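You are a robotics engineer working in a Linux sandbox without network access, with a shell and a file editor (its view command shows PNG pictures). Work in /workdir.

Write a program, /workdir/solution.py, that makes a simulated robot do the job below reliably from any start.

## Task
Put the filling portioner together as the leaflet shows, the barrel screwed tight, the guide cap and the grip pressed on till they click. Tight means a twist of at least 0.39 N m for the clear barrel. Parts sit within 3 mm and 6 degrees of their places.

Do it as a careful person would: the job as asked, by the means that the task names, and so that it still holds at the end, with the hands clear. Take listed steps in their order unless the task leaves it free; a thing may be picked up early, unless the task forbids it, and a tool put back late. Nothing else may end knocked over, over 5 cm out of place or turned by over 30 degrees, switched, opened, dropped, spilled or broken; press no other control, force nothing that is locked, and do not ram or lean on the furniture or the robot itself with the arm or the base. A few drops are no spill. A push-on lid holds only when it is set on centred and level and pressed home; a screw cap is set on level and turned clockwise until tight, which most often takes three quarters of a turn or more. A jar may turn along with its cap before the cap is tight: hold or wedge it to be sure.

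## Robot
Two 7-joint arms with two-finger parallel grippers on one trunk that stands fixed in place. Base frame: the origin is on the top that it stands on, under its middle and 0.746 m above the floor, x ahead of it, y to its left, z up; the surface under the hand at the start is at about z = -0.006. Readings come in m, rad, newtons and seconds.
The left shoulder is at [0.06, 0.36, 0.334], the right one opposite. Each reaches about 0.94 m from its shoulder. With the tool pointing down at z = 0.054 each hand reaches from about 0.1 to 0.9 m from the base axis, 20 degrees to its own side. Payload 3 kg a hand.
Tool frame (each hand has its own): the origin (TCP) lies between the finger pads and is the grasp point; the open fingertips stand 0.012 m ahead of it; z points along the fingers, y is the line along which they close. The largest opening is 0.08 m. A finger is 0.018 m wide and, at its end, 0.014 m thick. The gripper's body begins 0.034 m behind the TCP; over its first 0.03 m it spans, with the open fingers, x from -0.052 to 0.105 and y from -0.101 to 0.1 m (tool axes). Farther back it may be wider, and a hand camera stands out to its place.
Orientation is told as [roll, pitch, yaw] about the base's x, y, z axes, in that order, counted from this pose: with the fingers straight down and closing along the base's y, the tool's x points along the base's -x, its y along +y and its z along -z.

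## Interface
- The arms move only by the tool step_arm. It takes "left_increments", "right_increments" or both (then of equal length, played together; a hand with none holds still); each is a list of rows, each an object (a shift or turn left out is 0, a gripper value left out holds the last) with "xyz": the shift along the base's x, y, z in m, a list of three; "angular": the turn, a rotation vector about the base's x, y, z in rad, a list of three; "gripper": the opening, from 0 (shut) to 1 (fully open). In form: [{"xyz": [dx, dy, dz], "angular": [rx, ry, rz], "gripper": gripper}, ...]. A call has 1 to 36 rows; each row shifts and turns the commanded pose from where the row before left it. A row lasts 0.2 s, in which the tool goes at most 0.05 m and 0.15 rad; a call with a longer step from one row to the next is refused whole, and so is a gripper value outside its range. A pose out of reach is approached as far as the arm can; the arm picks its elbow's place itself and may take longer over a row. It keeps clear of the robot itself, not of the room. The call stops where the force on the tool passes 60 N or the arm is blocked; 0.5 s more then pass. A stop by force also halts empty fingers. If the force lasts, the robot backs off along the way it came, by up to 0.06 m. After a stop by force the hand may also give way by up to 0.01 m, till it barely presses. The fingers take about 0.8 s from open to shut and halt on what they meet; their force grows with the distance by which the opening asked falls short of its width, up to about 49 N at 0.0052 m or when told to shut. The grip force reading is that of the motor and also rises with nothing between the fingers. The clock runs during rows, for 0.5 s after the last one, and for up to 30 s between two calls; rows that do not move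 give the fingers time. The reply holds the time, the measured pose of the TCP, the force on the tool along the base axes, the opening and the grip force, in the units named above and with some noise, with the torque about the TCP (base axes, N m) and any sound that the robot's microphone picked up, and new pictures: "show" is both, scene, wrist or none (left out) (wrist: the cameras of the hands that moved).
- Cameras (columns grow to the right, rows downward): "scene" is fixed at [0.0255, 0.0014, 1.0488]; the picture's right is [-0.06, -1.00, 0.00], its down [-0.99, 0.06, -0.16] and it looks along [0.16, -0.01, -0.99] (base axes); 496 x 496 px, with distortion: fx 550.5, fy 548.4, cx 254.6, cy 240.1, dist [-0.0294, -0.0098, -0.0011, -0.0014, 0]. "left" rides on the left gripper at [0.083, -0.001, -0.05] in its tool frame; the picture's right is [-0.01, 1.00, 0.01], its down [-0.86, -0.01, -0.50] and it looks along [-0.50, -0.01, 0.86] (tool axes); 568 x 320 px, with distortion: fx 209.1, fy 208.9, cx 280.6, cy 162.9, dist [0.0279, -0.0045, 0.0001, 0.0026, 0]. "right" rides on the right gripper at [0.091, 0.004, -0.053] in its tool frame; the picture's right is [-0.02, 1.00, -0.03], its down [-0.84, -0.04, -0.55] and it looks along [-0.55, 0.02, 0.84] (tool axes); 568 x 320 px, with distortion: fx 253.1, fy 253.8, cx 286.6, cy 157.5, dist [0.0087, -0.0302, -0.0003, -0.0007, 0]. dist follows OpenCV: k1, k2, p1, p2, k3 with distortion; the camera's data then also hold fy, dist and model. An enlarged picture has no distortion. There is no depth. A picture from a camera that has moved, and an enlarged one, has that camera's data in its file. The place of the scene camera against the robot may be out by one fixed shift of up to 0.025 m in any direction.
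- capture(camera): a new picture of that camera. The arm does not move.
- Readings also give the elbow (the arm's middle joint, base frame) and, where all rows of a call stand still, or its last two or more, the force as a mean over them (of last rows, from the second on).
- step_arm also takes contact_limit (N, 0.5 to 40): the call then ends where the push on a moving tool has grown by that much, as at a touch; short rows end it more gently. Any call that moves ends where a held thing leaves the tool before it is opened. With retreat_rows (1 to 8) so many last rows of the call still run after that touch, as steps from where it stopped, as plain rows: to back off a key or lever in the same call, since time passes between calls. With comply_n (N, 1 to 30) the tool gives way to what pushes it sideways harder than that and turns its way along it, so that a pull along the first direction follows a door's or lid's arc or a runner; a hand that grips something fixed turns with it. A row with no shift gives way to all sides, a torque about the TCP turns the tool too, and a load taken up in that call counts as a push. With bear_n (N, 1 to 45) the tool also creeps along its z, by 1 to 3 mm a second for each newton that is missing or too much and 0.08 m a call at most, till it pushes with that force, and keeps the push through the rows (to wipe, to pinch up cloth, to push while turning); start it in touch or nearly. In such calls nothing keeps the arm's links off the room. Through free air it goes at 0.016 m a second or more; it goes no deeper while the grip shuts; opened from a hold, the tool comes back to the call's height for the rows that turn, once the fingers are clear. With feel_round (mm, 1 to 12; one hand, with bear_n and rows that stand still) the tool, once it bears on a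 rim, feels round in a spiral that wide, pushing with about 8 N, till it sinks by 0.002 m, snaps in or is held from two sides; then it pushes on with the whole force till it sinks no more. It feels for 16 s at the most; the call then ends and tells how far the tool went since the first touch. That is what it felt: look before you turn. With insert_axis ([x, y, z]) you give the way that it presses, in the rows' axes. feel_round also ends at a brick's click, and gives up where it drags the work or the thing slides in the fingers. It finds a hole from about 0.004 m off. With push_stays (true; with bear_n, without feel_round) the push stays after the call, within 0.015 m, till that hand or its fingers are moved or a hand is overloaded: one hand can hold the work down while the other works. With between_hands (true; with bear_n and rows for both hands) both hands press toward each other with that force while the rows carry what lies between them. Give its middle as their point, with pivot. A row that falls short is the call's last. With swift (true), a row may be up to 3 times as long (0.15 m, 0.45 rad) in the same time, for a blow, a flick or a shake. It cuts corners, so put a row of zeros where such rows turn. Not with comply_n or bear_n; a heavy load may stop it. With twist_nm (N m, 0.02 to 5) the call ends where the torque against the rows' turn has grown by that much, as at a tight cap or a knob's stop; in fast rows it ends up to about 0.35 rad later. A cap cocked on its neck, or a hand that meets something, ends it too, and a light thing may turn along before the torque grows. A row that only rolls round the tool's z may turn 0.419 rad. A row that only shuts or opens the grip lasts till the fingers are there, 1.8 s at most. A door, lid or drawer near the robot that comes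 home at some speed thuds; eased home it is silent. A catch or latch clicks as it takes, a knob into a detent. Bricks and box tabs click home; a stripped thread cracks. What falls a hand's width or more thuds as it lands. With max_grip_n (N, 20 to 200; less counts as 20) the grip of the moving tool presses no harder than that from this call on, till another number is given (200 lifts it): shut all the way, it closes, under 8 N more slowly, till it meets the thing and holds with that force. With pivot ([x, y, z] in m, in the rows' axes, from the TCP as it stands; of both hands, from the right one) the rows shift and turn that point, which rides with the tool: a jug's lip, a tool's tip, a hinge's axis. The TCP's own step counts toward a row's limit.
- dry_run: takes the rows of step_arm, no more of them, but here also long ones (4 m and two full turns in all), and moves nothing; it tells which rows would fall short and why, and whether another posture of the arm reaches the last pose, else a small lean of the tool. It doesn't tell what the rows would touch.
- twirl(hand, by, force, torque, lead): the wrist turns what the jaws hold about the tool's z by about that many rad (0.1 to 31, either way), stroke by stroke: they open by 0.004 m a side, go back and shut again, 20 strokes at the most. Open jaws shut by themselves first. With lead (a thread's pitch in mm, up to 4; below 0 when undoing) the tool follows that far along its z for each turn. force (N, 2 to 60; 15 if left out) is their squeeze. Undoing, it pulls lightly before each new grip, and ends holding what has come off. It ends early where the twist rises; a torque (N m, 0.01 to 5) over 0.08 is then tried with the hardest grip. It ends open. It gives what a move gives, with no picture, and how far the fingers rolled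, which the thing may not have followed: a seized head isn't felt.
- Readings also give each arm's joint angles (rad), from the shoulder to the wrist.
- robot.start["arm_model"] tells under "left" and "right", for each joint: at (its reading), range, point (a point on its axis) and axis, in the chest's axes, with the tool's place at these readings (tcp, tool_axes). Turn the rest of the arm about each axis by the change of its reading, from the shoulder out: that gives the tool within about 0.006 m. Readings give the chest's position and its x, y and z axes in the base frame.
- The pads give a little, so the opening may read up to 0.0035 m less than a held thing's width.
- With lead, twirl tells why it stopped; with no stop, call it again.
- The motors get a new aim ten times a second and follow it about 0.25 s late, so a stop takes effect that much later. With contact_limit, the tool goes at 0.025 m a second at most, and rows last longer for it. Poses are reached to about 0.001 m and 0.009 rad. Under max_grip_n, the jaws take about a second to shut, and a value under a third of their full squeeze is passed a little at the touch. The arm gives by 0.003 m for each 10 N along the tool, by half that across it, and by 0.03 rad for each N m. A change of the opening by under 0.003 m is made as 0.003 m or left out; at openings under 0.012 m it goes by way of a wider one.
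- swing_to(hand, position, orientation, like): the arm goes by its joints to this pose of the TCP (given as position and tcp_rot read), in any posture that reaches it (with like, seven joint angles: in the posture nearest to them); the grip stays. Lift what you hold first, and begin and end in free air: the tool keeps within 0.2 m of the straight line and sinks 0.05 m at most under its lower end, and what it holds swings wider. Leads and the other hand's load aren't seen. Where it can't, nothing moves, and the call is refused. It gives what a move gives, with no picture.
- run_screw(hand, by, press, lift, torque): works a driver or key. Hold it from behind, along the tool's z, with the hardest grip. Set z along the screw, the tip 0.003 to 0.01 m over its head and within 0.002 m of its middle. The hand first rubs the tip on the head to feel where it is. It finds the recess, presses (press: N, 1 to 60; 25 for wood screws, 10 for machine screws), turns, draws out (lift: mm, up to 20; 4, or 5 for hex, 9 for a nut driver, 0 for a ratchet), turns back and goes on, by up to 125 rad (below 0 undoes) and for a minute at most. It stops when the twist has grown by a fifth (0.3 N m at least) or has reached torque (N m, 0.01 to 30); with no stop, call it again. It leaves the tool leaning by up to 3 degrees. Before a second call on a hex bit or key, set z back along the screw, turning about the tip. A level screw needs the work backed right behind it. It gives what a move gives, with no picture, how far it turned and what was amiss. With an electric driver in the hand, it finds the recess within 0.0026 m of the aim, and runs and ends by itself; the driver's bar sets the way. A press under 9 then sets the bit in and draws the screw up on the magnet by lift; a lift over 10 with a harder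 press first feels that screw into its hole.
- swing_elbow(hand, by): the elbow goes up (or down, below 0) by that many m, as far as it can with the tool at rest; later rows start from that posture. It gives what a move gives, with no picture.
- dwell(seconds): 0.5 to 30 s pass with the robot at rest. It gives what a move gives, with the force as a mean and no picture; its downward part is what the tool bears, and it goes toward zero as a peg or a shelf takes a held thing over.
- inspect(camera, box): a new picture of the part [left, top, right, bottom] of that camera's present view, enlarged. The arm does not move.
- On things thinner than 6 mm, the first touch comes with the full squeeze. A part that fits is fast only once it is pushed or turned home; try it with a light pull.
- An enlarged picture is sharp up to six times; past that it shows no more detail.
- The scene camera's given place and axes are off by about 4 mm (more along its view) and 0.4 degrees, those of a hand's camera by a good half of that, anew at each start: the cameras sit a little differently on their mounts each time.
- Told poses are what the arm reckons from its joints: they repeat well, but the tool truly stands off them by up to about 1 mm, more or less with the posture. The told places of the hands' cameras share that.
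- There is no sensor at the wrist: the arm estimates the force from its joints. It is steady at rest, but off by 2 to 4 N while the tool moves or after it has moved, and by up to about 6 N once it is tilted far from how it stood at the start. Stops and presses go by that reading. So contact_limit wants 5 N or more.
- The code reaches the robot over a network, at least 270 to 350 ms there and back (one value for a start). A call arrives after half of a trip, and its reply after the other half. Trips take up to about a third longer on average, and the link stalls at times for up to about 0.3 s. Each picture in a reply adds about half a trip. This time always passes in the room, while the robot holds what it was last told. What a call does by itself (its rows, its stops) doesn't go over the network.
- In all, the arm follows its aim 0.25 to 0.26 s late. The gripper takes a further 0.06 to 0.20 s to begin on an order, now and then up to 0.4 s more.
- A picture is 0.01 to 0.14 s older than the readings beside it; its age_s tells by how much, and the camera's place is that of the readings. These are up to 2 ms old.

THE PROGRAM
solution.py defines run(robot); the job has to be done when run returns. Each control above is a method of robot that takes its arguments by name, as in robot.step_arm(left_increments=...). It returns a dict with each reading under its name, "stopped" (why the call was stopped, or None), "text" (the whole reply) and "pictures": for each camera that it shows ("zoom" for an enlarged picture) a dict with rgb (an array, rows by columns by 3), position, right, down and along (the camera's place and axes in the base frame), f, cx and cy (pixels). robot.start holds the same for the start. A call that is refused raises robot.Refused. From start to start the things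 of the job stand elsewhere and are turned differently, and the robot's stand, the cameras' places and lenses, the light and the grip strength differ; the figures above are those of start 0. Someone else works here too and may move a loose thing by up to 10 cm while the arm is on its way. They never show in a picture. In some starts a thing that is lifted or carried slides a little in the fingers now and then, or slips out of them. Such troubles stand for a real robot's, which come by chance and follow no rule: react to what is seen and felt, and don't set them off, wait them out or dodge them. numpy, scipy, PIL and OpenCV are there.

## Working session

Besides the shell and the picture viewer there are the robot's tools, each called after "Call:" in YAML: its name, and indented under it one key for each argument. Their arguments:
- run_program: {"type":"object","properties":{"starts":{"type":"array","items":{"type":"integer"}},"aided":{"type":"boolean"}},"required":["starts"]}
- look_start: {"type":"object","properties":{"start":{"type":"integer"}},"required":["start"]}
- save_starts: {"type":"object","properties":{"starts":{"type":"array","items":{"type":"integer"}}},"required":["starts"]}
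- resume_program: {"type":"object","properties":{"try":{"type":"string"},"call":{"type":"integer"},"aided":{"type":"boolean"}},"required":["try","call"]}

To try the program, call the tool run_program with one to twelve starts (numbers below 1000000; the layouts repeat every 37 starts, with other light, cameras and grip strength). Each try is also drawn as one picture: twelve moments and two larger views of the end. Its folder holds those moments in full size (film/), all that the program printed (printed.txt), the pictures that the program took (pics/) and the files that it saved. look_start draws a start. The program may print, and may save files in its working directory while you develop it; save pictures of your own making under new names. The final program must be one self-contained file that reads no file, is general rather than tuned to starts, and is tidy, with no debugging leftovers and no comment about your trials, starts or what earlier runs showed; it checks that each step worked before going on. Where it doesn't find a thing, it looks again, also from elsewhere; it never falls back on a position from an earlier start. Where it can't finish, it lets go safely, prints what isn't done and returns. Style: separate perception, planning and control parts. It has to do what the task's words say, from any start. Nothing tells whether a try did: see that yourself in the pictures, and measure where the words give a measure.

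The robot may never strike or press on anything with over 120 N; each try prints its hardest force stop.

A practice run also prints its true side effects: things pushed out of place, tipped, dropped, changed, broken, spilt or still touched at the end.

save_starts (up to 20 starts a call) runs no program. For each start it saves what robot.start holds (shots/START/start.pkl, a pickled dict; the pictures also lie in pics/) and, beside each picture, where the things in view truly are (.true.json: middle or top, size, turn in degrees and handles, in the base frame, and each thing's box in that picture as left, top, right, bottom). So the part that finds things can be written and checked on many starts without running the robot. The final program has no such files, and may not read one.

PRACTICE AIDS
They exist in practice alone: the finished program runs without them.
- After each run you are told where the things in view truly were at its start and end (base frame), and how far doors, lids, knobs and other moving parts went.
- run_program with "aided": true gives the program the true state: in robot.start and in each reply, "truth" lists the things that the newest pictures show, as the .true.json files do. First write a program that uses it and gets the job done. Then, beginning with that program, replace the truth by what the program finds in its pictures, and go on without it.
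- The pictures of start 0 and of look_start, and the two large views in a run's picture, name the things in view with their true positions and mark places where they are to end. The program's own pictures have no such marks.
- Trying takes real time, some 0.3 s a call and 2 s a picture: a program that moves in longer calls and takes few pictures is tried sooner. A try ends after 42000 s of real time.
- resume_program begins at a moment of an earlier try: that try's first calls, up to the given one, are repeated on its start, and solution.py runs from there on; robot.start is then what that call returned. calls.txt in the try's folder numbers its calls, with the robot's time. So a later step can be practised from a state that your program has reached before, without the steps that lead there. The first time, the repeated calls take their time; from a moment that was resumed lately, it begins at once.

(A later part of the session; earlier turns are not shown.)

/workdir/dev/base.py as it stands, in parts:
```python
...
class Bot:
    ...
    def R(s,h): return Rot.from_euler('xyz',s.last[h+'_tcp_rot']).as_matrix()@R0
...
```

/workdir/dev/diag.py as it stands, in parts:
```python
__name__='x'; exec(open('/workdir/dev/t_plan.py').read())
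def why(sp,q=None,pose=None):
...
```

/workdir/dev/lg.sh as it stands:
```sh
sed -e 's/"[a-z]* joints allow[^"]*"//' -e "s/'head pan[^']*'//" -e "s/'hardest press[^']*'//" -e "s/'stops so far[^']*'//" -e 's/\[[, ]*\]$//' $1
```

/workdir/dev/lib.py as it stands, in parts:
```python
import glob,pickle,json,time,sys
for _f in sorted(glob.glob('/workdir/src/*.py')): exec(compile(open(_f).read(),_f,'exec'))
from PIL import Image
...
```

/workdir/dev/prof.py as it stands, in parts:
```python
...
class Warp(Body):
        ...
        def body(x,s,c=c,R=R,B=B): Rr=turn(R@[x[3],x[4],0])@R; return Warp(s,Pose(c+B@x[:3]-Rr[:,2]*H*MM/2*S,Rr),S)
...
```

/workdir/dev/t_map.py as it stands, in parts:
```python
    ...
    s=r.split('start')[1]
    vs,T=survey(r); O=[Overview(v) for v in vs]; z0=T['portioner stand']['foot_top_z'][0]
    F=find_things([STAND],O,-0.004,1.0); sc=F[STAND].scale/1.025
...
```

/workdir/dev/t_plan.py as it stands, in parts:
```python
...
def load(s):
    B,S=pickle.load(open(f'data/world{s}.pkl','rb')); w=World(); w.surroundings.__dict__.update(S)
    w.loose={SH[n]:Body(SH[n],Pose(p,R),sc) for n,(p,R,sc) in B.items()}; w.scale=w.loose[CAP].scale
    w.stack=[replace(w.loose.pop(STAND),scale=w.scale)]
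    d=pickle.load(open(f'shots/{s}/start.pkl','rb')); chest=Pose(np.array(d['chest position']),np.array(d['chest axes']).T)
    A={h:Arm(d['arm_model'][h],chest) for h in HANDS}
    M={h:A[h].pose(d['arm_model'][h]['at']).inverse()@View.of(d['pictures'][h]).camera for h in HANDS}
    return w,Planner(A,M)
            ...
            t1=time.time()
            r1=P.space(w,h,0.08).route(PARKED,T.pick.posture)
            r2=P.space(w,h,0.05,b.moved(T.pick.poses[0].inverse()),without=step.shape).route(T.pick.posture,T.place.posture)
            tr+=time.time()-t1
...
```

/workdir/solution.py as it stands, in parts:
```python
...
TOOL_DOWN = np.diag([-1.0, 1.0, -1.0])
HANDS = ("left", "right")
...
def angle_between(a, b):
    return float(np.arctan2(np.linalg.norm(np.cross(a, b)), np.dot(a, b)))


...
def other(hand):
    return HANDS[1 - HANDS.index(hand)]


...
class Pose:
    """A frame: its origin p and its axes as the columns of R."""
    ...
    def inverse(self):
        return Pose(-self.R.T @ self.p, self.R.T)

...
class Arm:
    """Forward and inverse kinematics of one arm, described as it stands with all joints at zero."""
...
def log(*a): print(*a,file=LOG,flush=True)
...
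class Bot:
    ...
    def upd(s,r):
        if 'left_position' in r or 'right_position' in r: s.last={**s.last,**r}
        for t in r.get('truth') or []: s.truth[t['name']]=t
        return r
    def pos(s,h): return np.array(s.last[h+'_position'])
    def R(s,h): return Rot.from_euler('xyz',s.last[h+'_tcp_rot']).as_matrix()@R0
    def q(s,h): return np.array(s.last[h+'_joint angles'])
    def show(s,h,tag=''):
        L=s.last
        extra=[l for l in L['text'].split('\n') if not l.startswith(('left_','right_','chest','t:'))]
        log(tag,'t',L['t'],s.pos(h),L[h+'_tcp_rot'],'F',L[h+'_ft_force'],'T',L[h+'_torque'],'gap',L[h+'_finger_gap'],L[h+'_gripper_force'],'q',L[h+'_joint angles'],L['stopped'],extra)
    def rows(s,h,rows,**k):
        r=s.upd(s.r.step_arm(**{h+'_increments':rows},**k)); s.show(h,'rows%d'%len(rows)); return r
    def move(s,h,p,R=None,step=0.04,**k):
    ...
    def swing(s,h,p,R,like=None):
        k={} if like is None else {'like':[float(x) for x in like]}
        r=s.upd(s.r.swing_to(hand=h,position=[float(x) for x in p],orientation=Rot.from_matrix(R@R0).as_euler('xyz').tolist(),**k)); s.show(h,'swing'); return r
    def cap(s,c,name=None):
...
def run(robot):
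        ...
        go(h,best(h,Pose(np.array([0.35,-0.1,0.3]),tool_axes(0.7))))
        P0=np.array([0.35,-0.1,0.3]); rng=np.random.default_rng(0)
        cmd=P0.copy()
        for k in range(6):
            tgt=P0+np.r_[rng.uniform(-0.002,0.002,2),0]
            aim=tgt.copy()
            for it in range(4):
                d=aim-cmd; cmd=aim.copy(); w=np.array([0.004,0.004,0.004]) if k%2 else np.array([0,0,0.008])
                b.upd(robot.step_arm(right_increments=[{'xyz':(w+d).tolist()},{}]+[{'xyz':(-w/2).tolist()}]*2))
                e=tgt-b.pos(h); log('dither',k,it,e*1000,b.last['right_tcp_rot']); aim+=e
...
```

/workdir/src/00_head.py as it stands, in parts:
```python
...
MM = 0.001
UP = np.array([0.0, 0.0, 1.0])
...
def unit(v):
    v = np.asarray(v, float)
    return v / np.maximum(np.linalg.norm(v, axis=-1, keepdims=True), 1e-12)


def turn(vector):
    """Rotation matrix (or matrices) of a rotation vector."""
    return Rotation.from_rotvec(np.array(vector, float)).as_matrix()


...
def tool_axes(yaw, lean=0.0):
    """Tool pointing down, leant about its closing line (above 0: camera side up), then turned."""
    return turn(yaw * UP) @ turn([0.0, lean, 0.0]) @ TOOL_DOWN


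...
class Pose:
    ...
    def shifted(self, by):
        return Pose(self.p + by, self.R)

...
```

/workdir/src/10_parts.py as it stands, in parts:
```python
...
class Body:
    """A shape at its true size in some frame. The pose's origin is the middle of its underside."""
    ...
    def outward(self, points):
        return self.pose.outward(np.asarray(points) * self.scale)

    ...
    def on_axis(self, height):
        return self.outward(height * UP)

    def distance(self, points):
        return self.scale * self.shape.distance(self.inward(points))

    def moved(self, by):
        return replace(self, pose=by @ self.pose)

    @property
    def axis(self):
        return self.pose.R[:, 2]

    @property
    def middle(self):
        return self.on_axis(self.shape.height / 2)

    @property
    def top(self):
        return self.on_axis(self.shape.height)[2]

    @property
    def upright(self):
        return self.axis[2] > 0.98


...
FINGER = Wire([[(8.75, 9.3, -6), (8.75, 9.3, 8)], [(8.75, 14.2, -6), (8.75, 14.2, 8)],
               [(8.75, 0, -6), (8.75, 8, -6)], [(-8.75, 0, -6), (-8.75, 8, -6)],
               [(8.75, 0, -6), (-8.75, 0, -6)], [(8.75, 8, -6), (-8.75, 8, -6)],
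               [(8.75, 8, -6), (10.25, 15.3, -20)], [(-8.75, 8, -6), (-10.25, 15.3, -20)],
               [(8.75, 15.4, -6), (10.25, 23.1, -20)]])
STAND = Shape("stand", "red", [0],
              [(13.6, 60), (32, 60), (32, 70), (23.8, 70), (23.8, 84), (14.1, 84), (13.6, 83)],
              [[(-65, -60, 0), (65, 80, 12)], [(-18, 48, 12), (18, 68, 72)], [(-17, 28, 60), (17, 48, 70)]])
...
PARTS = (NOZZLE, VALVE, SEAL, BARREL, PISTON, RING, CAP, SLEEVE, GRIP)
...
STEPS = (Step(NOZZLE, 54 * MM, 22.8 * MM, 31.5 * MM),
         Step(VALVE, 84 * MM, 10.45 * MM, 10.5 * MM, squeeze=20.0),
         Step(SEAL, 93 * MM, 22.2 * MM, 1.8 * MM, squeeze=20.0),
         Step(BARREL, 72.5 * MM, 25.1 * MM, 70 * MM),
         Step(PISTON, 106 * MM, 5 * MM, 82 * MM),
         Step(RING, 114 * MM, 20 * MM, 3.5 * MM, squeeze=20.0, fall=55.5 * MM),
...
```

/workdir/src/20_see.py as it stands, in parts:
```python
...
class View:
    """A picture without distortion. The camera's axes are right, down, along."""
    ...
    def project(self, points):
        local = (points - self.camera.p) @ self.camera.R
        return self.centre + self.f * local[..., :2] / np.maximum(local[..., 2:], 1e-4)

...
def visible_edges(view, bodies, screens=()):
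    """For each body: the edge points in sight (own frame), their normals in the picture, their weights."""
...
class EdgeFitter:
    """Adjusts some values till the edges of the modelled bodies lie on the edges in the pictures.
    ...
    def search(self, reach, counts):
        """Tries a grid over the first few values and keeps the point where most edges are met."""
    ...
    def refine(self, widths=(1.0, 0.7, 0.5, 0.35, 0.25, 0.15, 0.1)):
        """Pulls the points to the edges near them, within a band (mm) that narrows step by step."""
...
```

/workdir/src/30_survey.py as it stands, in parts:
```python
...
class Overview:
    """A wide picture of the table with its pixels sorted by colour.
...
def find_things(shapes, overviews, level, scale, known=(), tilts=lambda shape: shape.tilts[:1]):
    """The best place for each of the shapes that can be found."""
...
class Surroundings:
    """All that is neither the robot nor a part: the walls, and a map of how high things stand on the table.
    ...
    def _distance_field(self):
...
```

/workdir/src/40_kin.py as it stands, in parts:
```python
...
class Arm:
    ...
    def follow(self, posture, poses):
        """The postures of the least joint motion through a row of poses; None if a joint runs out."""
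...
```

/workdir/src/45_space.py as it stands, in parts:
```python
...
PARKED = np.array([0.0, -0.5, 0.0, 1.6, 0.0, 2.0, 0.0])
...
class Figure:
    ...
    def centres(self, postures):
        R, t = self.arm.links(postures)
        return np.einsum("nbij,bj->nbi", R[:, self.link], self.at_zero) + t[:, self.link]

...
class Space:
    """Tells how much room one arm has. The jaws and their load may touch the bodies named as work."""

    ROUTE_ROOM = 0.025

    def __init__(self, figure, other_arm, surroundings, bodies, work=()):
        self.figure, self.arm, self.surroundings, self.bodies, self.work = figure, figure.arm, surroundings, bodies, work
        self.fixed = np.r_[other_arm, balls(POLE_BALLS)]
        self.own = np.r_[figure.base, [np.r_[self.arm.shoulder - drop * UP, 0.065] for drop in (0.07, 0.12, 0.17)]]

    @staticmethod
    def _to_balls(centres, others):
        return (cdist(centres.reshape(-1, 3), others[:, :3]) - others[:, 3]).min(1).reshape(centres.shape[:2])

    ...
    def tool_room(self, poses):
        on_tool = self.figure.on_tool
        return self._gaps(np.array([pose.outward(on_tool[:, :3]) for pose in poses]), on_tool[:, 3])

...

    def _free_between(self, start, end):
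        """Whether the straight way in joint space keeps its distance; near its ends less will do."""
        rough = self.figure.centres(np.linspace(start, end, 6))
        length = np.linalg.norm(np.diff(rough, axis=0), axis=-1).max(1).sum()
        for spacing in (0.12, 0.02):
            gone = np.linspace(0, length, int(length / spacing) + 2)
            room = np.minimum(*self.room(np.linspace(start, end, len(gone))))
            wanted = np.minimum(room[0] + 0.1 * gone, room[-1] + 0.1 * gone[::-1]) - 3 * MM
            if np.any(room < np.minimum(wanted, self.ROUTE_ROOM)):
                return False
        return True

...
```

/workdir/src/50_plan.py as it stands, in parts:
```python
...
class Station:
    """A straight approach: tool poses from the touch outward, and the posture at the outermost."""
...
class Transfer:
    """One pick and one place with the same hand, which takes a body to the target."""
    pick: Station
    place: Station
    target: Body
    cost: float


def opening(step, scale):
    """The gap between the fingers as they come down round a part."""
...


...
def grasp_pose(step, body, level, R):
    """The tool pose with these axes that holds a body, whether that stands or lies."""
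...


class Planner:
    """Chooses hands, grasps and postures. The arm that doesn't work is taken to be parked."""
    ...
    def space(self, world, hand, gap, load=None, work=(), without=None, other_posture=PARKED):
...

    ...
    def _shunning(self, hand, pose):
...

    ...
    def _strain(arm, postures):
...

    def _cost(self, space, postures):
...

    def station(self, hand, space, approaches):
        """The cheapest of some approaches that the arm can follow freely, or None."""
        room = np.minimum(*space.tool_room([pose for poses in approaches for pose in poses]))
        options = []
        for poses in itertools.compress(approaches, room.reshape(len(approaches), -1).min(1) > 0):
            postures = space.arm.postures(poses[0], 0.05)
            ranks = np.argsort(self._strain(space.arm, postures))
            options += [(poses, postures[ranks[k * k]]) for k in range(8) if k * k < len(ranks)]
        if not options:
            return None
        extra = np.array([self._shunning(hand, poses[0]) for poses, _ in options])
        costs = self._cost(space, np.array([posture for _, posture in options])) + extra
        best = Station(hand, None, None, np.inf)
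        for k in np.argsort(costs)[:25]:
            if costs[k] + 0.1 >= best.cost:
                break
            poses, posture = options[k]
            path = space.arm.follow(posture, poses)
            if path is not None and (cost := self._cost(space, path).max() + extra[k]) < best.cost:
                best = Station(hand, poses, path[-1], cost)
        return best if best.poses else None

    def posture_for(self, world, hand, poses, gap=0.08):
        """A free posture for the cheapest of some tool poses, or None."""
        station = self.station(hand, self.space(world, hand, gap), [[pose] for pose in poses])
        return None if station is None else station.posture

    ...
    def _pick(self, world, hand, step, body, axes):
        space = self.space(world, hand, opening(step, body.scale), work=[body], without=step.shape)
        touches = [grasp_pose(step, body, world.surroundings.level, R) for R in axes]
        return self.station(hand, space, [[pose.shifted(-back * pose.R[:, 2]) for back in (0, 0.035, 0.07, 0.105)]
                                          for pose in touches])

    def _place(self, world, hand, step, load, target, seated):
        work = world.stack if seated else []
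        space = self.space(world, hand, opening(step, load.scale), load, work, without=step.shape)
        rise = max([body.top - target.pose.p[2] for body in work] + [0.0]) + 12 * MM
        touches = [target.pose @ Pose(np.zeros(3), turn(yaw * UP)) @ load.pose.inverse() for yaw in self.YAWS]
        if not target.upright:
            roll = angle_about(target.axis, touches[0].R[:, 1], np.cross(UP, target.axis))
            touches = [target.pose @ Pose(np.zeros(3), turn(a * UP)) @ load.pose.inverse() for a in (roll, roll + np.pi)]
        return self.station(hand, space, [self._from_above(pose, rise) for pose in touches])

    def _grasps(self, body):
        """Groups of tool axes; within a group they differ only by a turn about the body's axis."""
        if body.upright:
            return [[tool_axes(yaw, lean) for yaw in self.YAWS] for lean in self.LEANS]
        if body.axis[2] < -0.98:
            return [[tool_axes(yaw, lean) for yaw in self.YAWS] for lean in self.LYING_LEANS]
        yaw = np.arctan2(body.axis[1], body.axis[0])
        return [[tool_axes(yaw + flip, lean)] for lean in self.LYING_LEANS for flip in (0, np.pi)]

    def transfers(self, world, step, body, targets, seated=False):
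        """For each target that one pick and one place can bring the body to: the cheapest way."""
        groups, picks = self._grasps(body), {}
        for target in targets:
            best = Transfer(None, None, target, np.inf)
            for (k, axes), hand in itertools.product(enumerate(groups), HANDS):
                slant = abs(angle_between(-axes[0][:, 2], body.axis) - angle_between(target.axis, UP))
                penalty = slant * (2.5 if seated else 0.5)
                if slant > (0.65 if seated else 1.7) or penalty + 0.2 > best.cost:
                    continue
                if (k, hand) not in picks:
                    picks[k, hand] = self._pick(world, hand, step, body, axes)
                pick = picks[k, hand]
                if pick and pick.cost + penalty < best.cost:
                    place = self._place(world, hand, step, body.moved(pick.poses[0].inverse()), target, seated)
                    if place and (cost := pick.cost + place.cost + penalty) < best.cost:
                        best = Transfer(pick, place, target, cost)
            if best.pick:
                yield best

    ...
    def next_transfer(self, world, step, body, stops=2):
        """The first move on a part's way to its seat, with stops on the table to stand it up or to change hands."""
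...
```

```bash
cd /workdir && python3 - <<'E'
s=open('src/45_space.py').read()
s=s[:s.index("    def _free_between(")].replace("    ROUTE_ROOM = 0.025\n\n","")
s+='''
class Router:
    """Finds a way between two postures that keeps some room to everything; near its ends less will do."""

    def __init__(self, space, start, goal, room):
        self.space, self.ends, self.room = space, np.array([start, goal]), room
        self.room_at_ends = np.minimum(*space.room(self.ends))

    def _advance(self, start, end):
        """The farthest posture that is freely reached on the straight way in joint space."""
        rough = self.space.figure.centres(np.linspace(start, end, 5))
        length = np.linalg.norm(np.diff(rough, axis=0), axis=-1).max(1).sum()
        way = np.linspace(start, end, int(length / 0.02) + 2)
        for first in range(1, len(way), 12):
            part = way[first:first + 12]
            wanted = np.minimum(np.min(self.room_at_ends + 0.04 * cdist(part, self.ends), 1) - 3 * MM, self.room)
            tight = np.minimum(*self.space.room(part)) < wanted
            if tight.any():
                return way[max(first + tight.argmax() - 2, 0)]
        return end

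    def _grow(self, ways, aim):
        way = min(ways, key=lambda way: np.linalg.norm(way[-1] - aim))
        ways.append(way + [self._advance(way[-1], aim)])
        return ways[-1][-1]

    def _shortened(self, way):
        route, ahead = way[:1], way[1:]
        while ahead:
            k = next((k for k in range(len(ahead) - 1, 0, -1) if self._advance(route[-1], ahead[k]) is ahead[k]), 0)
            route, ahead = route + [ahead[k]], ahead[k + 1:]
        return route[1:]

    def route(self):
        """The postures to swing through, the goal last, or None. Two trees of ways grow from the ends till they meet."""
        start, goal = self.ends
        if self._advance(start, goal) is goal:
            return [goal]
        random, trees = np.random.default_rng(0), ([[start]], [[goal]])
        for k in range(150):
            share, lift, scatter = random.random(3)
            aim = start + np.clip(1.8 * share - 0.4, 0, 1) * (goal - start)
            aim += lift * (PARKED - aim) * [0, 1, 1, 1, 1, 1, 0] + scatter * min(k / 30, 1) * random.normal(size=7)
            reached = self._grow(trees[k % 2], aim.clip(*(self.space.arm.limits + [0.12, -0.12]).T))
            if self._grow(trees[1 - k % 2], reached) is reached:
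                return self._shortened(trees[0][-1] + trees[1][-1][-2::-1])
        return None


def plan_route(space, start, goal):
    return next(filter(None, (Router(space, start, goal, room).route() for room in (0.025, 0.01))), None)

'''
open('src/45_space.py','w').write(s)

s=open('src/50_plan.py').read()
old=s[s.index("    def station("):s.index("    def posture_for(")]
new='''    def station(self, hand, space, approaches):
        """The cheapest of some approaches that the arm can follow freely, or None."""
        room = np.minimum(*space.tool_room([pose for poses in approaches for pose in poses]))
        approaches = list(itertools.compress(approaches, room.reshape(len(approaches), -1).min(1) > 0))
        options = []
        for poses in approaches:
            postures = space.arm.postures(poses[0], 0.04)
            ranks = np.argsort(self._strain(space.arm, postures))
            chosen = np.unique(np.linspace(0, 0.95, 6 + 60 // len(approaches)) ** 2 * len(ranks) // 1).astype(int)
            options += [(poses, postures[ranks[k]]) for k in chosen[:len(ranks)]]
        if not options:
            return None
        extra = np.array([self._shunning(hand, poses[0]) for poses, _ in options])
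        costs = self._cost(space, np.array([posture for _, posture in options])) + extra
        best = Station(hand, None, None, np.inf)
        for tried, k in enumerate(np.argsort(costs)):
            if costs[k] + 0.1 * (tried + 1) >= best.cost:
                break
            poses, posture = options[k]
            path = space.arm.follow(posture, poses)
            if path is not None and (cost := self._cost(space, path).max() + extra[k]) < best.cost:
                best = Station(hand, poses, path[-1], cost)
        return best if best.poses else None

'''
s=s.replace(old,new)
old=s[s.index("        return self.station(hand, space, [[pose.shifted(-back"):s.index("    def _place(")]
new='''        for upward in (0.0, 2.0):
            approaches = [[pose.shifted(back * unit(upward * UP - pose.R[:, 2])) for back in (0, 0.035, 0.07, 0.105)]
                          for pose in touches]
            if station := self.station(hand, space, approaches):
                return station
        return None

'''
s=s.replace(old,new)
s=s.replace('''        return [[tool_axes(yaw + flip, lean)] for lean in self.LYING_LEANS for flip in (0, np.pi)]''',
'''        return [[turn(roll * body.axis) @ tool_axes(yaw + flip, lean) for roll in (0.0, 0.22, -0.22)]
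                for lean in self.LYING_LEANS for flip in (0, np.pi)]''')
s=s.replace("extra = np.array([self._shunning(hand, poses[0]) for","extra = np.array([self._shunning(hand, poses[0]) + 2 * abs(poses[0].R[2, 1]) for")
open('src/50_plan.py','w').write(s)
s=open('dev/t_plan.py').read()
s=s.replace("P.space(w,h,0.08).route(","plan_route(P.space(w,h,0.08),").replace("r2=P.space","r2=plan_route(P.space").replace(".route(T",",T")
open('dev/t_plan.py','w').write(s)
E
export OMP_NUM_THREADS=1; (python3 dev/t_plan.py 0 1 2 3 4 5 6 7 8 9 > tmp/p1.txt &  python3 dev/t_plan.py 10 11 13 14 17 19 24 31 32 35 > tmp/p2.txt; wait); cat tmp/p1.txt tmp/p2.txt
```

```text
0 10s/1 noz:L-0.2,-0.2(1.6)+ val:R rin:L+ bar:R-0.0,1.5(4.6)++L scr2.4(0.2) pis:L(1.3)++ rin:L0.2,0.2(1.2) cap:L sle:L-0.4,-0.4(1.7)++ gri:R
1 17s/0 noz:R val:R rin:L0.4,0.4(1.9) bar:L(1.8)+R0.8,-0.8(1.1)L scr2.4(0.4) pis:R rin:L cap:R sle:R+ gri:R-0.2,-0.2(1.6)+
2 6s/0 noz:R+ val:R(1.6) rin:L0.4,0.4(1.3) bar:NONE[0.446 0.194] scr2.4(0.5) pis:R+ rin:R cap:R+ sle:L gri:R(1.3)+++
3 17s/1 noz:R val:L-0.2,-0.2(2.3)+ rin:R++ bar:L-0.3,-0.3(2.7)+++L-0.1,1.5(1.4)+++R++ scr2.4(0.9) pis:R+ rin:L-0.2,-0.2(1.3) cap:R0.2,0.2(1.1) sle:R+ gri:R+
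4 11s/0 noz:L val:L0.2,0.2 rin:L++ bar:L0.6,-1.0(1.4)+L scr2.4(0.3) pis:R+ rin:R(1.6)+ cap:R sle:R gri:R+
5 18s/0 noz:L0.2,0.2(1.4) val:L-0.2,-0.2(1.2) rin:R bar:L-0.3,-0.3(2.0)L-0.3,1.3(1.3)+++++R scr2.4(0.4) pis:L rin:L(1.3) cap:L sle:R gri:L
6 12s/0 noz:L0.2,0.2(1.8) val:L-0.2,-0.2(2.3) rin:L-0.2,-0.2(1.4)+ bar:L-0.0,1.5(2.6)++L0.2,0.2(1.3) scr2.4(1.9) pis:L-0.2,-0.2(1.2) rin:NONE[0.098 0.483] cap:L0.4,0.4(1.4) sle:L0.4,0.4(1.4) gri:L0.4,0.4(1.4)
7 26s/5 noz:R++ val:R rin:L0.6,0.6(2.7)+ bar:L0.2,0.2+++L-0.3,1.3(1.3)+R scr2.4(0.4) pis:L0.4,0.4(1.4) rin:R(1.0)+ cap:R(1.2)+ sle:R0.2,0.2(1.1)+ gri:R-0.2,-0.2(1.9)!NOROUTE++
8 16s/3 noz:R0.4,0.4(2.1) val:L rin:R0.2,0.2(1.1) bar:R0.0,1.5(2.0)+++++L scr2.4(0.4) pis:L0.4,0.4(1.5) rin:R0.6,0.6(3.5)+++ cap:L(1.1)+ sle:L0.2,0.2(1.0) gri:L-0.2,-0.2(1.7)+++++
9 12s/0 noz:L val:L rin:L bar:R-0.0,1.5(2.4)+L-0.2,-0.2(1.1) scr2.4(0.3) pis:R rin:L0.6,0.6(3.5)+ cap:R(1.1)+ sle:L+ gri:NONE[0.18  0.284]
10 10s/0 noz:R val:L rin:R-0.2,-0.2 bar:R-0.4,1.2(1.7)++L scr2.4(0.3) pis:L rin:L0.2,0.2(1.4)+ cap:R(1.1) sle:R gri:L
11 13s/0 noz:L+ val:L rin:L bar:R-0.1,-0.1(1.7)+R-0.0,1.5(2.6)+++L++ scr2.4(0.8) pis:L rin:L cap:L sle:L+ gri:L-0.2,-0.2(1.0)
13 24s/2 noz:R0.4,0.4(2.1) val:L0.2,0.2(1.1) rin:L+ bar:R0.2,0.2R0.6,-1.0(1.4)L scr2.4(0.7) pis:L rin:R0.6,0.6(2.8)++!NOROUTE cap:L-0.2,-0.2(1.7)+++++ sle:L-0.2,-0.2(3.0)++ gri:L
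14 13s/1 noz:L val:R rin:R bar:L-0.3,-0.3(1.6)++L0.8,-0.8(1.1)L scr2.4(0.3) pis:R-0.4,-0.4(2.0)++ rin:R0.2,0.2(1.2)++ cap:L+ sle:L-0.4,-0.4(2.5)++ gri:R+
17 7s/1 noz:R val:L rin:L+ bar:R-0.0,1.5(4.4)+++++L scr2.4(0.4) pis:L++ rin:NONE[ 0.047 -0.249] cap:R sle:R+ gri:L
19 14s/0 noz:R0.2,0.2(2.4)+ val:L rin:R0.6,0.6(2.6)+ bar:L-0.0,1.5(2.4)R scr2.4(0.7) pis:L+ rin:R(1.3)++ cap:L sle:L gri:L
24 14s/7 noz:R-0.2,-0.2(1.8) val:L0.2,0.2(1.8) rin:L+ bar:L-0.3,1.3(2.1)++R++ scr2.4(0.5) pis:R rin:R-0.4,-0.4(5.9)!NOROUTE!NOROUTE cap:L sle:R-0.2,-0.2(1.1) gri:L+
31 9s/1 noz:L val:R rin:L++ bar:L0.8,-0.8(1.0)+++R scr2.4(0.4) pis:R rin:R++ cap:R+ sle:R gri:R
32 16s/0 noz:R val:R rin:NONE[0.173 0.355] bar:R-0.3,-0.3(1.7)+L-0.1,1.5(2.0)R scr2.4(0.5) pis:L-0.2,-0.2(1.0)+ rin:L-0.4,-0.4(4.2)+ cap:L sle:L gri:L-0.2,-0.2(1.1)
35 17s/0 noz:R+ val:R rin:L-0.2,-0.2(1.7)+ bar:L-0.3,-0.3(2.9)++R0.6,-1.0(1.3)++L scr2.4(0.4) pis:R rin:L cap:L0.2,0.2(1.2) sle:L-0.2,-0.2(1.2) gri:L-0.2,-0.2(1.2)
```

```bash
cd /workdir && cat > src/35_measure.py <<'E'

# ======================================================================================
# Perception: measuring from close up
# ======================================================================================

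SEEN = 0.5


def camera_offset(views):
    """How far a hand's camera sits from its told place (tool axes), from close-ups of its own fingers."""
    tool, gap = views[0].tool, views[0].gap
    fingers = [Body(FINGER, tool @ Pose(np.array([0, side * gap / 2, 0]), np.diag([1.0, side, 1.0])), 1.0) for side in (1, -1)]

    def scenes(offset):
        return [(replace(view, tool=None, camera=view.camera.shifted(tool.R @ offset)), fingers, ()) for view in views]

    return EdgeFitter(scenes, np.zeros(3), [3 * MM] * 3).search([9 * MM] * 3, [21] * 3).refine()


def locate(bodies, views, lift, growth, load=None, reach=14 * MM):
    """Fits bodies that stand together. Their height may be off by about lift, their size by the share growth.

    Returns the fitted bodies and the fit, whose values are the shift, the growth and the turn about the vertical.
    """
    pivot = bodies[-1].middle

    def placed(values):
        R, grown = turn(values[4] * UP), 1 + values[3]
        return [Body(b.shape, Pose(pivot + values[:3] + grown * R @ (b.pose.p - pivot), R @ b.pose.R), grown * b.scale)
                for b in bodies]

    def scenes(values):
        return [(view, placed(values), [] if load is None else [load.moved(view.tool)]) for view in views]

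    fitter = EdgeFitter(scenes, np.zeros(5), [reach, reach, lift, growth, 1e-6 if bodies[-1].upright else 0.1])
    fitter.search([reach, reach, 2 * lift], [25, 25, 5])
    fit = fitter.refine((1.5, 1.0, 1.0, 0.7, 0.5, 0.35, 0.25, 0.2, 0.15)[2 * bodies[-1].upright:])
    return placed(fit.values), fit


def locate_load(load, views):
    """Fits a held body, given in the tool frame; it may have slid and turned between the pads."""
    def placed(values):
        return load.moved(Pose(values[[0, 2, 1]], turn([values[4], values[3], 0.0])))

    def scenes(values):
        return [(view, [placed(values).moved(view.tool)], ()) for view in views]

    fitter = EdgeFitter(scenes, np.zeros(5), [3 * MM, 3 * MM, 0.3 * MM, 0.05, 0.005])
    fit = fitter.search([8 * MM, 8 * MM], [21, 21]).refine((1.0, 0.7, 0.5, 0.35, 0.25, 0.2, 0.15))
    return placed(fit.values), fit

E
cat > src/60_rig.py <<'E'

# ======================================================================================
# Control
# ======================================================================================

class Trouble(Exception):
    """A step that didn't work out."""


class Rig:
    """The robot's controls and its latest readings."""

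    def __init__(self, robot):
        self.robot, self.readings = robot, robot.start
        start = robot.start
        chest = Pose(np.array(start["chest position"]), np.array(start["chest axes"]).T)
        self.arms, self.lenses, self.mounts, self.aims = {}, {}, {}, {}
        self.camera_offsets = {hand: np.zeros(3) for hand in HANDS}
        for hand in HANDS:
            model = start["arm_model"][hand]
            self.arms[hand] = Arm(model, chest)
            self.aims[hand] = self.arms[hand].pose(model["at"])
            self.lenses[hand] = View.of(start["pictures"][hand])
            self.mounts[hand] = self.aims[hand].inverse() @ self.lenses[hand].camera

    def pose(self, hand):
        R = Rotation.from_euler("xyz", self.readings[hand + "_tcp_rot"]).as_matrix() @ TOOL_DOWN
        return Pose(np.array(self.readings[hand + "_position"]), R)

    def posture(self, hand):
        return np.array(self.readings[hand + "_joint angles"])

    def gap(self, hand):
        return self.readings[hand + "_finger_gap"]

    def push(self, hand):
        """The force with which the tool presses down."""
        return self.readings[hand + "_ft_force"][2]

    def twist(self, hand):
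        """The torque that resists a clockwise turn of the tool."""
        return self.readings[hand + "_torque"][2]

    def heard(self, sound):
        return any(line.startswith("heard") and sound in line for line in self.readings["text"].splitlines())

    def _view(self, hand, picture):
        view = View.of(picture)
        tool = view.camera @ self.mounts[hand].inverse()
        return replace(view, camera=view.camera.shifted(tool.R @ self.camera_offsets[hand]), tool=tool, gap=self.gap(hand))

    def look(self, hand):
        return self._view(hand, self.robot.capture(camera=hand)["pictures"][hand])

    def look_closely(self, hand, points, margin):
        """An enlarged picture of some points with a margin (m) round them."""
        view = replace(self.lenses[hand], camera=self.pose(hand) @ self.mounts[hand])
        size = np.array(view.rgb.shape[1::-1])
        border = margin * view.f / np.linalg.norm(points - view.camera.p, axis=1).min()
        pixels = view.project(points).clip(0, size)
        half = np.minimum(np.maximum(np.ptp(pixels, 0) / 2 + border, 24), size / 2)
        middle = np.clip((pixels.min(0) + pixels.max(0)) / 2, half, size - half)
        box = [int(round(edge)) for edge in (*(middle - half), *(middle + half))]
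        return self._view(hand, self.robot.inspect(camera=hand, box=box)["pictures"]["zoom"])

    def _rows(self, hand, rows, **options):
        self.readings = self.robot.step_arm(**{hand + "_increments": rows}, **options)

    def move(self, hand, pose, stride=0.025, swivel=0.12, **options):
        """Goes straight to a pose. True if the tool got there without a stop."""
        shift = pose.p - self.aims[hand].p
        rotation = Rotation.from_matrix(pose.R @ self.aims[hand].R.T).as_rotvec()
        count = int(np.clip(np.ceil(max(np.linalg.norm(shift) / stride, np.linalg.norm(rotation) / swivel)), 1, 36))
        self._rows(hand, [{"xyz": (shift / count).tolist(), "angular": (rotation / count).tolist()}] * count, **options)
        short = self.readings["stopped"] or "out of reach" in self.readings["text"]
        self.aims[hand] = self.pose(hand) if short or "bear_n" in options else pose
        return not self.readings["stopped"] and np.linalg.norm(self.pose(hand).p - pose.p) < 3 * MM

    def set_gap(self, hand, gap, squeeze=200.0):
        self._rows(hand, [{"gripper": float(np.clip(gap / 0.08, 0, 1))}], max_grip_n=squeeze)

    def swing(self, hand, start, end):
        """Goes along the straight way in joint space, in pieces that swing_to takes as they are."""
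        arm = self.arms[hand]
        track = np.array([arm.pose(posture).p for posture in np.linspace(start, end, 9)])
        plain = (np.linalg.norm(track - np.linspace(track[0], track[-1], 9), axis=1).max() < 0.15
                 and track[:, 2].min() > min(track[0, 2], track[-1, 2]) - 0.03)
        if plain and self._swing_to(hand, end):
            return
        if abs(end - start).max() > 0.25:
            self.swing(hand, start, (start + end) / 2)
            self.swing(hand, (start + end) / 2, end)
        elif not self.move(hand, arm.pose(end)):
            raise Trouble(f"the {hand} arm can't go on its way")

    def _swing_to(self, hand, posture):
        pose = self.arms[hand].pose(posture)
        angles = Rotation.from_matrix(pose.R @ TOOL_DOWN).as_euler("xyz")
        try:
            self.readings = self.robot.swing_to(hand=hand, position=pose.p.tolist(), orientation=angles.tolist(),
                                                like=posture.tolist())
        except self.robot.Refused:
            return False
        self.aims[hand] = self.pose(hand) if self.readings["stopped"] else pose
        if self.readings["stopped"]:
            raise Trouble(f"the {hand} arm stopped on its way")
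        return True

E
cat > src/70_job.py <<'E'

# ======================================================================================
# The job
# ======================================================================================

class Job:
    # Where the left camera looks down from (the right one mirrors it), the tool's yaw, the lean from straight down.
    LOOKOUTS = (((0.27, 0.38, 0.5), 0.0, -0.1), ((0.13, 0.15, 0.47), -1.2, -0.1), ((0.3, 0.12, 0.47), -0.3, -0.1),
                ((0.55, 0.08, 0.48), -3.14, 0.0), ((0.55, 0.33, 0.48), -3.0, 0.0))

    def __init__(self, robot):
        self.rig = Rig(robot)
        self.planner = Planner(self.rig.arms, self.rig.mounts)
        self.world = World()
        self.load = None

    # ---- getting about

    def travel(self, hand, posture):
        rig = self.rig
        if posture is not PARKED:
            self.travel(other(hand), PARKED)
        start = rig.posture(hand)
        if abs(start - posture).max() < 0.03:
            return
        space = self.planner.space(self.world, hand, rig.gap(hand), self.load, other_posture=rig.posture(other(hand)))
        route = plan_route(space, start, posture)
        if route is None:
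            raise Trouble(f"no free way for the {hand} arm")
        for leg in itertools.pairwise([start, *route]):
            rig.swing(hand, *leg)

    def go(self, hand, pose, **options):
        if not self.rig.move(hand, pose, **options):
            raise Trouble(f"the {hand} hand was held up")

    # ---- looking round

    def get_ready(self):
        rig = self.rig
        for hand in HANDS:
            rig.move(hand, rig.pose(hand).shifted([-0.05, 0, 0.43 - rig.pose(hand).p[2]]), stride=0.04)
        for hand in HANDS:
            self.travel(hand, PARKED)

    def calibrate(self, hand):
        rig = self.rig
        views = [rig.look_closely(hand, rig.pose(hand).outward([[0, side * 0.047, -0.004]]), 0.026) for side in (1, -1)]
        fit = camera_offset(views)
        LOG("calib", hand, fit)
        rig.camera_offsets[hand] += fit.values

    def survey(self):
        rig, world = self.rig, self.world
        overviews = []
        for hand, side in zip(HANDS, (1, -1)):
            mount = rig.mounts[hand]
            for place, yaw, lean in self.LOOKOUTS:
                R = tool_axes(side * yaw, np.arctan2(-mount.R[0, 2], mount.R[2, 2]) + lean)
                posture = self.planner.posture_for(world, hand, [Pose(np.multiply(place, [1, side, 1]) - R @ mount.p, R)])
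                if posture is None:
                    LOG("NO LOOKOUT", hand, place)
                    continue
                self.travel(hand, posture)
                if not rig.camera_offsets[hand].any():
                    self.calibrate(hand)
                overviews.append(Overview(rig.look(hand)))
        stand = find_things([STAND], overviews, world.level, 1.0)[STAND]
        world.scale = stand.scale / 1.025
        world.stack = [replace(stand, scale=world.scale)]
        world.loose = find_things(PARTS, overviews, world.level, world.scale, world.stack)
        world.surroundings = Surroundings(overviews, world.level, world.bodies)

    # ---- picking and placing

    def measure(self, hand, bodies, views, lift):
        """Takes one more close-up of some bodies and fits them to all of these close-ups."""
        reach = 4 * MM if views else 14 * MM
        points = np.concatenate([body.outward(piece) for body in bodies for piece in body.shape.pieces[:len(body.shape.drums)]])
        views.append(self.rig.look_closely(hand, points, reach + 3 * MM))
        found, fit = locate(bodies, views, lift, self.world.scale_error, self.load, reach)
        LOG("measure", bodies[-1].shape.name, fit, views, found, self.load)
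        if fit.support < SEEN:
            raise Trouble(f"the {bodies[-1].shape.name} isn't seen where it should be")
        return found, fit

    def pick(self, step, station):
        rig, world, hand = self.rig, self.world, station.hand
        self.travel(hand, station.posture)
        rig.set_gap(hand, opening(step, world.scale))
        touch, near, *_, hover = station.poses
        views = []
        (body,), _ = self.measure(hand, [world.loose[step.shape]], views, world.level_error)
        self.go(hand, grasp_pose(step, body, world.level, touch.R).shifted(near.p - touch.p))
        (body,), fit = self.measure(hand, [body], views, world.level_error)
        world.learn(body, fit)
        grasp = grasp_pose(step, body, world.level, touch.R)
        self.go(hand, grasp, stride=5 * MM, contact_limit=10)
        rig.set_gap(hand, 0.0, step.squeeze)
        load = body.moved(rig.pose(hand).inverse())
        LOG("gap", rig.gap(hand) - 2 * step.radius * body.scale, load.pose.p)
        self.load = replace(load, pose=load.pose.shifted([0, -load.on_axis(step.tip)[1], 0]))
        del world.loose[step.shape]
        self.go(hand, hover)

    def check_load(self, hand):
        points = self.rig.pose(hand).outward(self.load.outward(np.concatenate(self.load.shape.pieces)))
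        view = self.rig.look_closely(hand, points, 10 * MM)
        load, fit = locate_load(self.load, [view])
        LOG("measure", "held " + load.shape.name, fit, [view], [load.moved(view.tool)], None)
        self.load = load

    def bringing(self, target, near):
        """The tool pose, turned as little as can be from a given one, that has the load at the target."""
        axis = near.R @ self.load.axis
        R = turn(unit(np.cross(axis, target.axis)) * angle_between(axis, target.axis)) @ near.R
        return Pose(target.pose.p - R @ self.load.pose.p, R)

    def let_go(self, hand, step, hover):
        self.rig.set_gap(hand, opening(step, self.world.scale))
        self.load = None
        pose = self.rig.pose(hand)
        self.go(hand, pose.shifted((hover.p[2] - pose.p[2]) * UP))

    def set_down(self, step, station, target):
        rig, hand = self.rig, station.hand
        self.travel(hand, station.posture)
        self.check_load(hand)
        down = self.bringing(target, station.poses[0])
        self.go(hand, down.shifted(10 * MM * UP))
        rig.move(hand, down.shifted(-5 * MM * UP), stride=1.5 * MM, contact_limit=7)
        self.world.loose[step.shape] = target
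        self.let_go(hand, step, station.poses[-1])

    def measure_stack(self, hand, views):
        world = self.world
        shown = [body for body in world.stack if body.top > world.top - 0.055]
        found, _ = self.measure(hand, shown, views, world.level_error + world.scale_error * (world.top - world.level))
        world.move_stack(shown[-1], found[-1])

    def seat(self, step, station):
        rig, world, hand = self.rig, self.world, station.hand
        self.travel(hand, station.posture)
        touch, _, near, hover = station.poses
        views = []
        self.check_load(hand)
        self.measure_stack(hand, views)
        self.go(hand, self.bringing(world.seat(step, step.fall), touch).shifted(near.p - touch.p))
        self.measure_stack(hand, views)
        down = self.bringing(world.seat(step, step.fall), touch)
        self.go(hand, down.shifted(near.p - touch.p - 7 * MM * UP), stride=4 * MM)
        rig.move(hand, down.shifted(-5 * MM * UP), stride=2.5 * MM, contact_limit=8)
        LOG("SEATED", step.shape.name, (rig.pose(hand).p - down.p) * 1000, rig.push(hand))
        world.stack.append(world.seat(step))
        self.let_go(hand, step, hover)
        rig.look_closely(hand, np.concatenate([body.outward(np.concatenate(body.shape.pieces)) for body in world.stack[-2:]]), 0.01)

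    def fetch(self, step):
        while step.shape in self.world.loose:
            transfer = self.planner.next_transfer(self.world, step, self.world.loose[step.shape])
            if transfer is None:
                raise Trouble(f"no way to take the {step.shape.name}")
            self.pick(step, transfer.pick)
            if transfer.seated:
                self.seat(step, transfer.place)
            else:
                self.set_down(step, transfer.place, transfer.target)

    def work(self):
        if not self.world.stack:
            self.get_ready()
            self.survey()
        for step in STEPS[:4]:
            MARK(self)
            self.fetch(step)
        MARK(self)

E
cat > src/38_world.py <<'E'

class World:
    """What is known of the table: the loose parts, the stand with what is on it, and all else.

    All parts share one scale and stand on one level; each close look improves both.
    """

    def __init__(self):
        self.level, self.level_error = -4 * MM, 5 * MM
        self.scale, self.scale_error = 1.0, 0.02
        self.surroundings = Surroundings(level=self.level)
        self.loose = {}
        self.stack = []

    @property
    def bodies(self):
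        return [*self.stack, *self.loose.values()]

    @property
    def top(self):
        return max(body.top for body in self.stack)

    def seat(self, step, above=0.0):
        stand = self.stack[0]
        return Body(step.shape, Pose(stand.on_axis(step.seat + above), np.eye(3)), stand.scale)

    def move_stack(self, before, after):
        """Shifts and sizes the whole stack as one of its bodies was."""
        growth = after.scale / before.scale
        self.stack = [Body(body.shape, Pose(after.pose.p + growth * (body.pose.p - before.pose.p), body.pose.R), after.scale)
                      for body in self.stack]

    def _on_table(self, body):
        body = replace(body, scale=self.scale)
        return replace(body, pose=body.pose.shifted((self.level - body.bottom) * UP))

    def learn(self, body, fit):
        """Takes in the close measurement of a loose part."""
        trust = self.level_error ** 2 / (self.level_error ** 2 + (0.8 * MM) ** 2)
        self.level = self.surroundings.level = self.level + trust * (body.bottom - self.level)
        self.scale += trust * (body.scale - self.scale)
        self.level_error = max(self.level_error * np.sqrt(1 - trust), 0.5 * MM)
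        self.scale_error = max(self.scale_error * np.sqrt(1 - trust), 0.003)
        self.loose[body.shape] = body
        self.loose = {shape: self._on_table(body) for shape, body in self.loose.items()}
        self.move_stack(self.stack[0], self._on_table(self.stack[0]))

E
python3 - <<'E'
s=open('src/10_parts.py').read()
s=s.replace('''    @property
    def upright(self):''','''    @property
    def points(self):
        """Points all round its turned surface."""
        return self.outward(np.concatenate(self.shape.pieces[:len(self.shape.drums)]))

    @property
    def bottom(self):
        return min(self.outward(piece)[:, 2].min() for piece in self.shape.pieces)

    @property
    def upright(self):''')
open('src/10_parts.py','w').write(s)
s=open('src/50_plan.py').read()
s=s.replace("    target: Body\n    cost: float","    target: Body\n    seated: bool\n    cost: float").replace("target, np.inf)","target, seated, np.inf)").replace("place, target, cost)","place, target, seated, cost)")
s=s.replace("world.surroundings.level","world.level")
open('src/50_plan.py','w').write(s)
E
cat > dev/tail.py <<'E'

import pickle, time, traceback, os
from PIL import Image
np.set_printoptions(precision=2,suppress=True,linewidth=220)
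_L=open('log.txt','w'); _N=[0,0]; _T={}
def _overlay(view,bodies,screens):
    im=np.ascontiguousarray(view.rgb).copy()
    for b,(pts,n,w) in zip(bodies,visible_edges(view,bodies,screens)):
        for (u,v),ww in zip(view.project(b.outward(pts)),w): cv2.circle(im,(int(round(u)),int(round(v))),1,(255,255,0) if ww==1 else (0,255,255),-1)
    return im
def _plain(x):
    if isinstance(x,Shape): return ('$shape',x.name)
    if isinstance(x,(Pose,Body,View,Station,World,Surroundings,Arm,Fit,Step)): return ('$obj',type(x).__name__,_plain({k:v for k,v in x.__dict__.items() if k!='field'}))
    if isinstance(x,dict): return ('$dict',[(_plain(k),_plain(v)) for k,v in x.items()])
    if isinstance(x,(list,set)): return ('$seq',type(x).__name__,[_plain(v) for v in x])
    return x
exec(open('/workdir/dev/unplain.py').read())
def LOG(*a):
    if a[0]=='measure':
        _,n,fit,views,found,load=a; v=views[-1]; name='m%03d_%s'%(_N[0],n.replace(' ','_'))
        Image.fromarray(_overlay(v,found,[load.moved(v.tool)] if load else [])).save(name+'.jpg',quality=90)
        pickle.dump(_plain([v,found,load,dict(_T)]),open(name+'.pkl','wb'))
        b=found[-1]; t=_T.get(b.shape.name)
        a=('measure',n,fit.values*1000,'+-',fit.errors*1000,'sup %.2f scale %.4f'%(fit.support,b.scale),'bottom %.1f'%(b.bottom*1000),'ERR',(b.middle-t['centre'])*1000 if t else '',t.get('tilt') if t else '')
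    print('  #',*a,file=_L,flush=True)
def MARK(job):
    if _N[1]==_N[0]: return
    _N[1]=_N[0]; LOG('MARK',_N[0],[b.shape.name for b in job.world.stack[-1:]],'level %.1f scale %.4f cpu %.0f'%(job.world.level*1000,job.world.scale,time.process_time()))
    for b in job.world.stack[-1:]:
        for n in {b.shape.name,'portioner stand'}:
            if n in _T: LOG('TRUTH',n,[v for k,v in _T[n].items() if k not in('name','box','size')])
    rig={k:v for k,v in job.rig.__dict__.items() if k not in('robot','readings')}
    pickle.dump(_plain([rig,{k:v for k,v in job.__dict__.items() if k not in('rig','planner')},{k:v for k,v in job.rig.readings.items() if k!='pictures'}]),open('state%d.pkl'%_N[0],'wb'))
class Spy:
    def __init__(s,robot): s.r=robot; s.start=robot.start; s.Refused=robot.Refused; s.note(robot.start)
    def note(s,r):
        for t in r.get('truth') or []: _T[t['name']]=t
    def __getattr__(s,name):
        def call(**k):
            h=k.get('hand') or k.get('camera') or ('left' if 'left_increments' in k else 'right')
            try: r=getattr(s.r,name)(**k)
            except s.r.Refused as e:
                print(_N[0],name,h,'REFUSED',str(e)[:90],file=_L,flush=True); raise
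            _N[0]+=1; s.note(r)
            if name=='capture': pickle.dump({**r['pictures'][h],'truth':dict(_T)},open('c%03d_%s.pkl'%(_N[0],h),'wb'))
            if h+'_position' in r:
                ex=[l[:150] for l in r['text'].split('\n') if l and not l.startswith(('left_','right_','chest','t:','head pan','hardest press','stops so far','stopped')) and 'joints allow' not in l]
                o={a:b for a,b in k.items() if a not in('hand','position','orientation','like','left_increments','right_increments')}
                if name=='swing_to': o='dq %.2f'%abs(np.array(r[h+'_joint angles'])-k['like']).max()
                print(_N[0],name[:5],h[0],r['t'],o or '',np.array(r[h+'_position'])*1000,np.array(r[h+'_tcp_rot']),'F',r[h+'_ft_force'],'T',r[h+'_torque'][2],'gap %.1f'%(r[h+'_finger_gap']*1000),r[h+'_gripper_force'],'q',np.round(r[h+'_joint angles'],1),(r['stopped'] or '')[:130],*ex,file=_L,flush=True)
            return r
        return call
def run(robot):
    spy=Spy(robot)
    if RESUME:
        rig,rest,readings=_unplain(pickle.load(open('/workdir/runs/%s/state%d.pkl'%RESUME,'rb'))); _N[0]=RESUME[1]
        job=Job.__new__(Job); job.rig=Rig.__new__(Rig); job.rig.__dict__.update(rig,robot=spy,readings=readings); job.__dict__.update(rest); job.planner=Planner(job.rig.arms,job.rig.mounts)
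    else: job=Job(spy)
    try: (EXPERIMENT or Job.work)(job)
    except Exception as e:
        LOG(traceback.format_exc()); print('EXC',repr(e))
E
cat > dev/unplain.py <<'E'
def _unplain(x):
    if isinstance(x,tuple) and x and isinstance(x[0],str) and x[0][0]=='$':
        if x[0]=='$shape': return [s for s in (STAND,*PARTS) if s.name==x[1]][0]
        if x[0]=='$dict': return {_unplain(k):_unplain(v) for k,v in x[1]}
        if x[0]=='$seq': return {'list':list,'set':set}[x[1]](_unplain(v) for v in x[2])
        o=object.__new__(globals()[x[1]]); o.__dict__.update(_unplain(x[2]))
        if x[1]=='Surroundings': o.field=o._distance_field()
        return o
    return x
E
cat > dev/build.py <<'E'
# usage: build.py [-r RUN CALL] [-e file]
import sys,glob
a=sys.argv[1:]; s=''.join(open(f).read() for f in sorted(glob.glob('/workdir/src/*.py')))
s+='\nRESUME=%r\nEXPERIMENT=None\n'%((a[a.index('-r')+1],int(a[a.index('-r')+2])) if '-r' in a else None,)
s+=open('/workdir/dev/tail.py').read()
if '-e' in a: s+=open(a[a.index('-e')+1]).read()
compile(s,'s','exec'); open('/workdir/solution.py','w').write(s)
E
python3 dev/build.py
```

```text
(no output)
```

Call:
run_program:
  starts: [31,4]
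  aided: true

```text
start 31: the program ran to its end; ended at 100 s after 50 calls; force stops 0; side effects: filling nozzle is still touched; picture: runs/017_start31/film.png
truly, at the start (base frame, m): portioner stand middle [0.31, 0.113, 0.035], turned -3.0 degrees; red valve middle [0.355, 0.297, 0.003], turned 29.0 degrees; white seal ring middle [0.623, 0.543, -0.002], turned 148.0 degrees; piston middle [0.458, 0.127, 0.046], turned 179.0 degrees; blue piston ring middle [0.161, 0.131, -0.002], turned -118.0 degrees; brass portion sleeve middle [0.42, 0.288, 0.003], turned 176.0 degrees; clear barrel middle [0.408, 0.438, 0.021], turned 44.0 degrees; black guide cap middle [0.152, 0.005, 0.002], turned 30.0 degrees; red piston grip middle [0.249, 0.274, 0.009], turned 1.0 degrees; portioner leaflet middle [0.604, 0.185, 0.124], turned -91.0 degrees; drying block middle [0.277, 0.404, 0.01], turned -100.0 degrees
truly, at the end (base frame, m): portioner stand middle [0.31, 0.113, 0.035], turned -3.0 degrees; steel nozzle middle [0.311, 0.104, 0.107], turned 110.0 degrees; red valve middle [0.355, 0.297, 0.003], turned 29.0 degrees; white seal ring middle [0.623, 0.543, -0.002], turned 148.0 degrees; piston middle [0.458, 0.127, 0.046], turned 179.0 degrees; brass portion sleeve middle [0.42, 0.288, 0.003], turned 176.0 degrees; clear barrel middle [0.408, 0.438, 0.021], turned 44.0 degrees; red piston grip middle [0.249, 0.274, 0.009], turned 1.0 degrees; portioner leaflet middle [0.604, 0.185, 0.124], turned -91.0 degrees; drying block middle [0.277, 0.404, 0.01], turned -100.0 degrees
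EXC Trouble("the stand isn't seen where it should be")

start 4: the program ran to its end; ended at 99 s after 48 calls; force stops 0; side effects: filling nozzle is still touched; picture: runs/017_start4/film.png
truly, at the start (base frame, m): portioner stand middle [0.345, -0.077, 0.041], turned 96.0 degrees; steel nozzle middle [0.292, -0.264, 0.019], turned -122.0 degrees; red valve middle [0.335, 0.155, 0.009], turned -154.0 degrees; white seal ring middle [0.393, 0.482, 0.004], turned 159.0 degrees; piston middle [0.446, -0.188, 0.052], turned -80.0 degrees; blue piston ring middle [0.083, 0.076, 0.004], turned -112.0 degrees; brass portion sleeve middle [0.465, -0.282, 0.009], turned -76.0 degrees; clear barrel middle [0.282, 0.423, 0.027], turned -14.0 degrees; black guide cap middle [0.233, 0.158, 0.008], turned -78.0 degrees; red piston grip middle [0.37, 0.326, 0.016], turned -90.0 degrees; portioner leaflet middle [0.592, 0.105, 0.138], turned -84.0 degrees
truly, at the end (base frame, m): portioner stand middle [0.345, -0.077, 0.041], turned 96.0 degrees; steel nozzle middle [0.353, -0.076, 0.17], turned -92.0 degrees; red valve middle [0.335, 0.155, 0.009], turned -154.0 degrees; white seal ring middle [0.393, 0.482, 0.004], turned 159.0 degrees; piston middle [0.446, -0.188, 0.052], turned -80.0 degrees; blue piston ring middle [0.083, 0.076, 0.004], turned -112.0 degrees; brass portion sleeve middle [0.465, -0.282, 0.009], turned -76.0 degrees; clear barrel middle [0.282, 0.423, 0.027], turned -14.0 degrees; black guide cap middle [0.233, 0.158, 0.008], turned -78.0 degrees; red piston grip middle [0.37, 0.326, 0.016], turned -90.0 degrees; portioner leaflet middle [0.592, 0.105, 0.138], turned -84.0 degrees; drying block middle [0.283, 0.265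, 0.017], turned -45.0 degrees; small bamboo basket middle [0.322, -0.448, 0.024], turned -37.0 degrees
EXC Trouble("the stand isn't seen where it should be")
```

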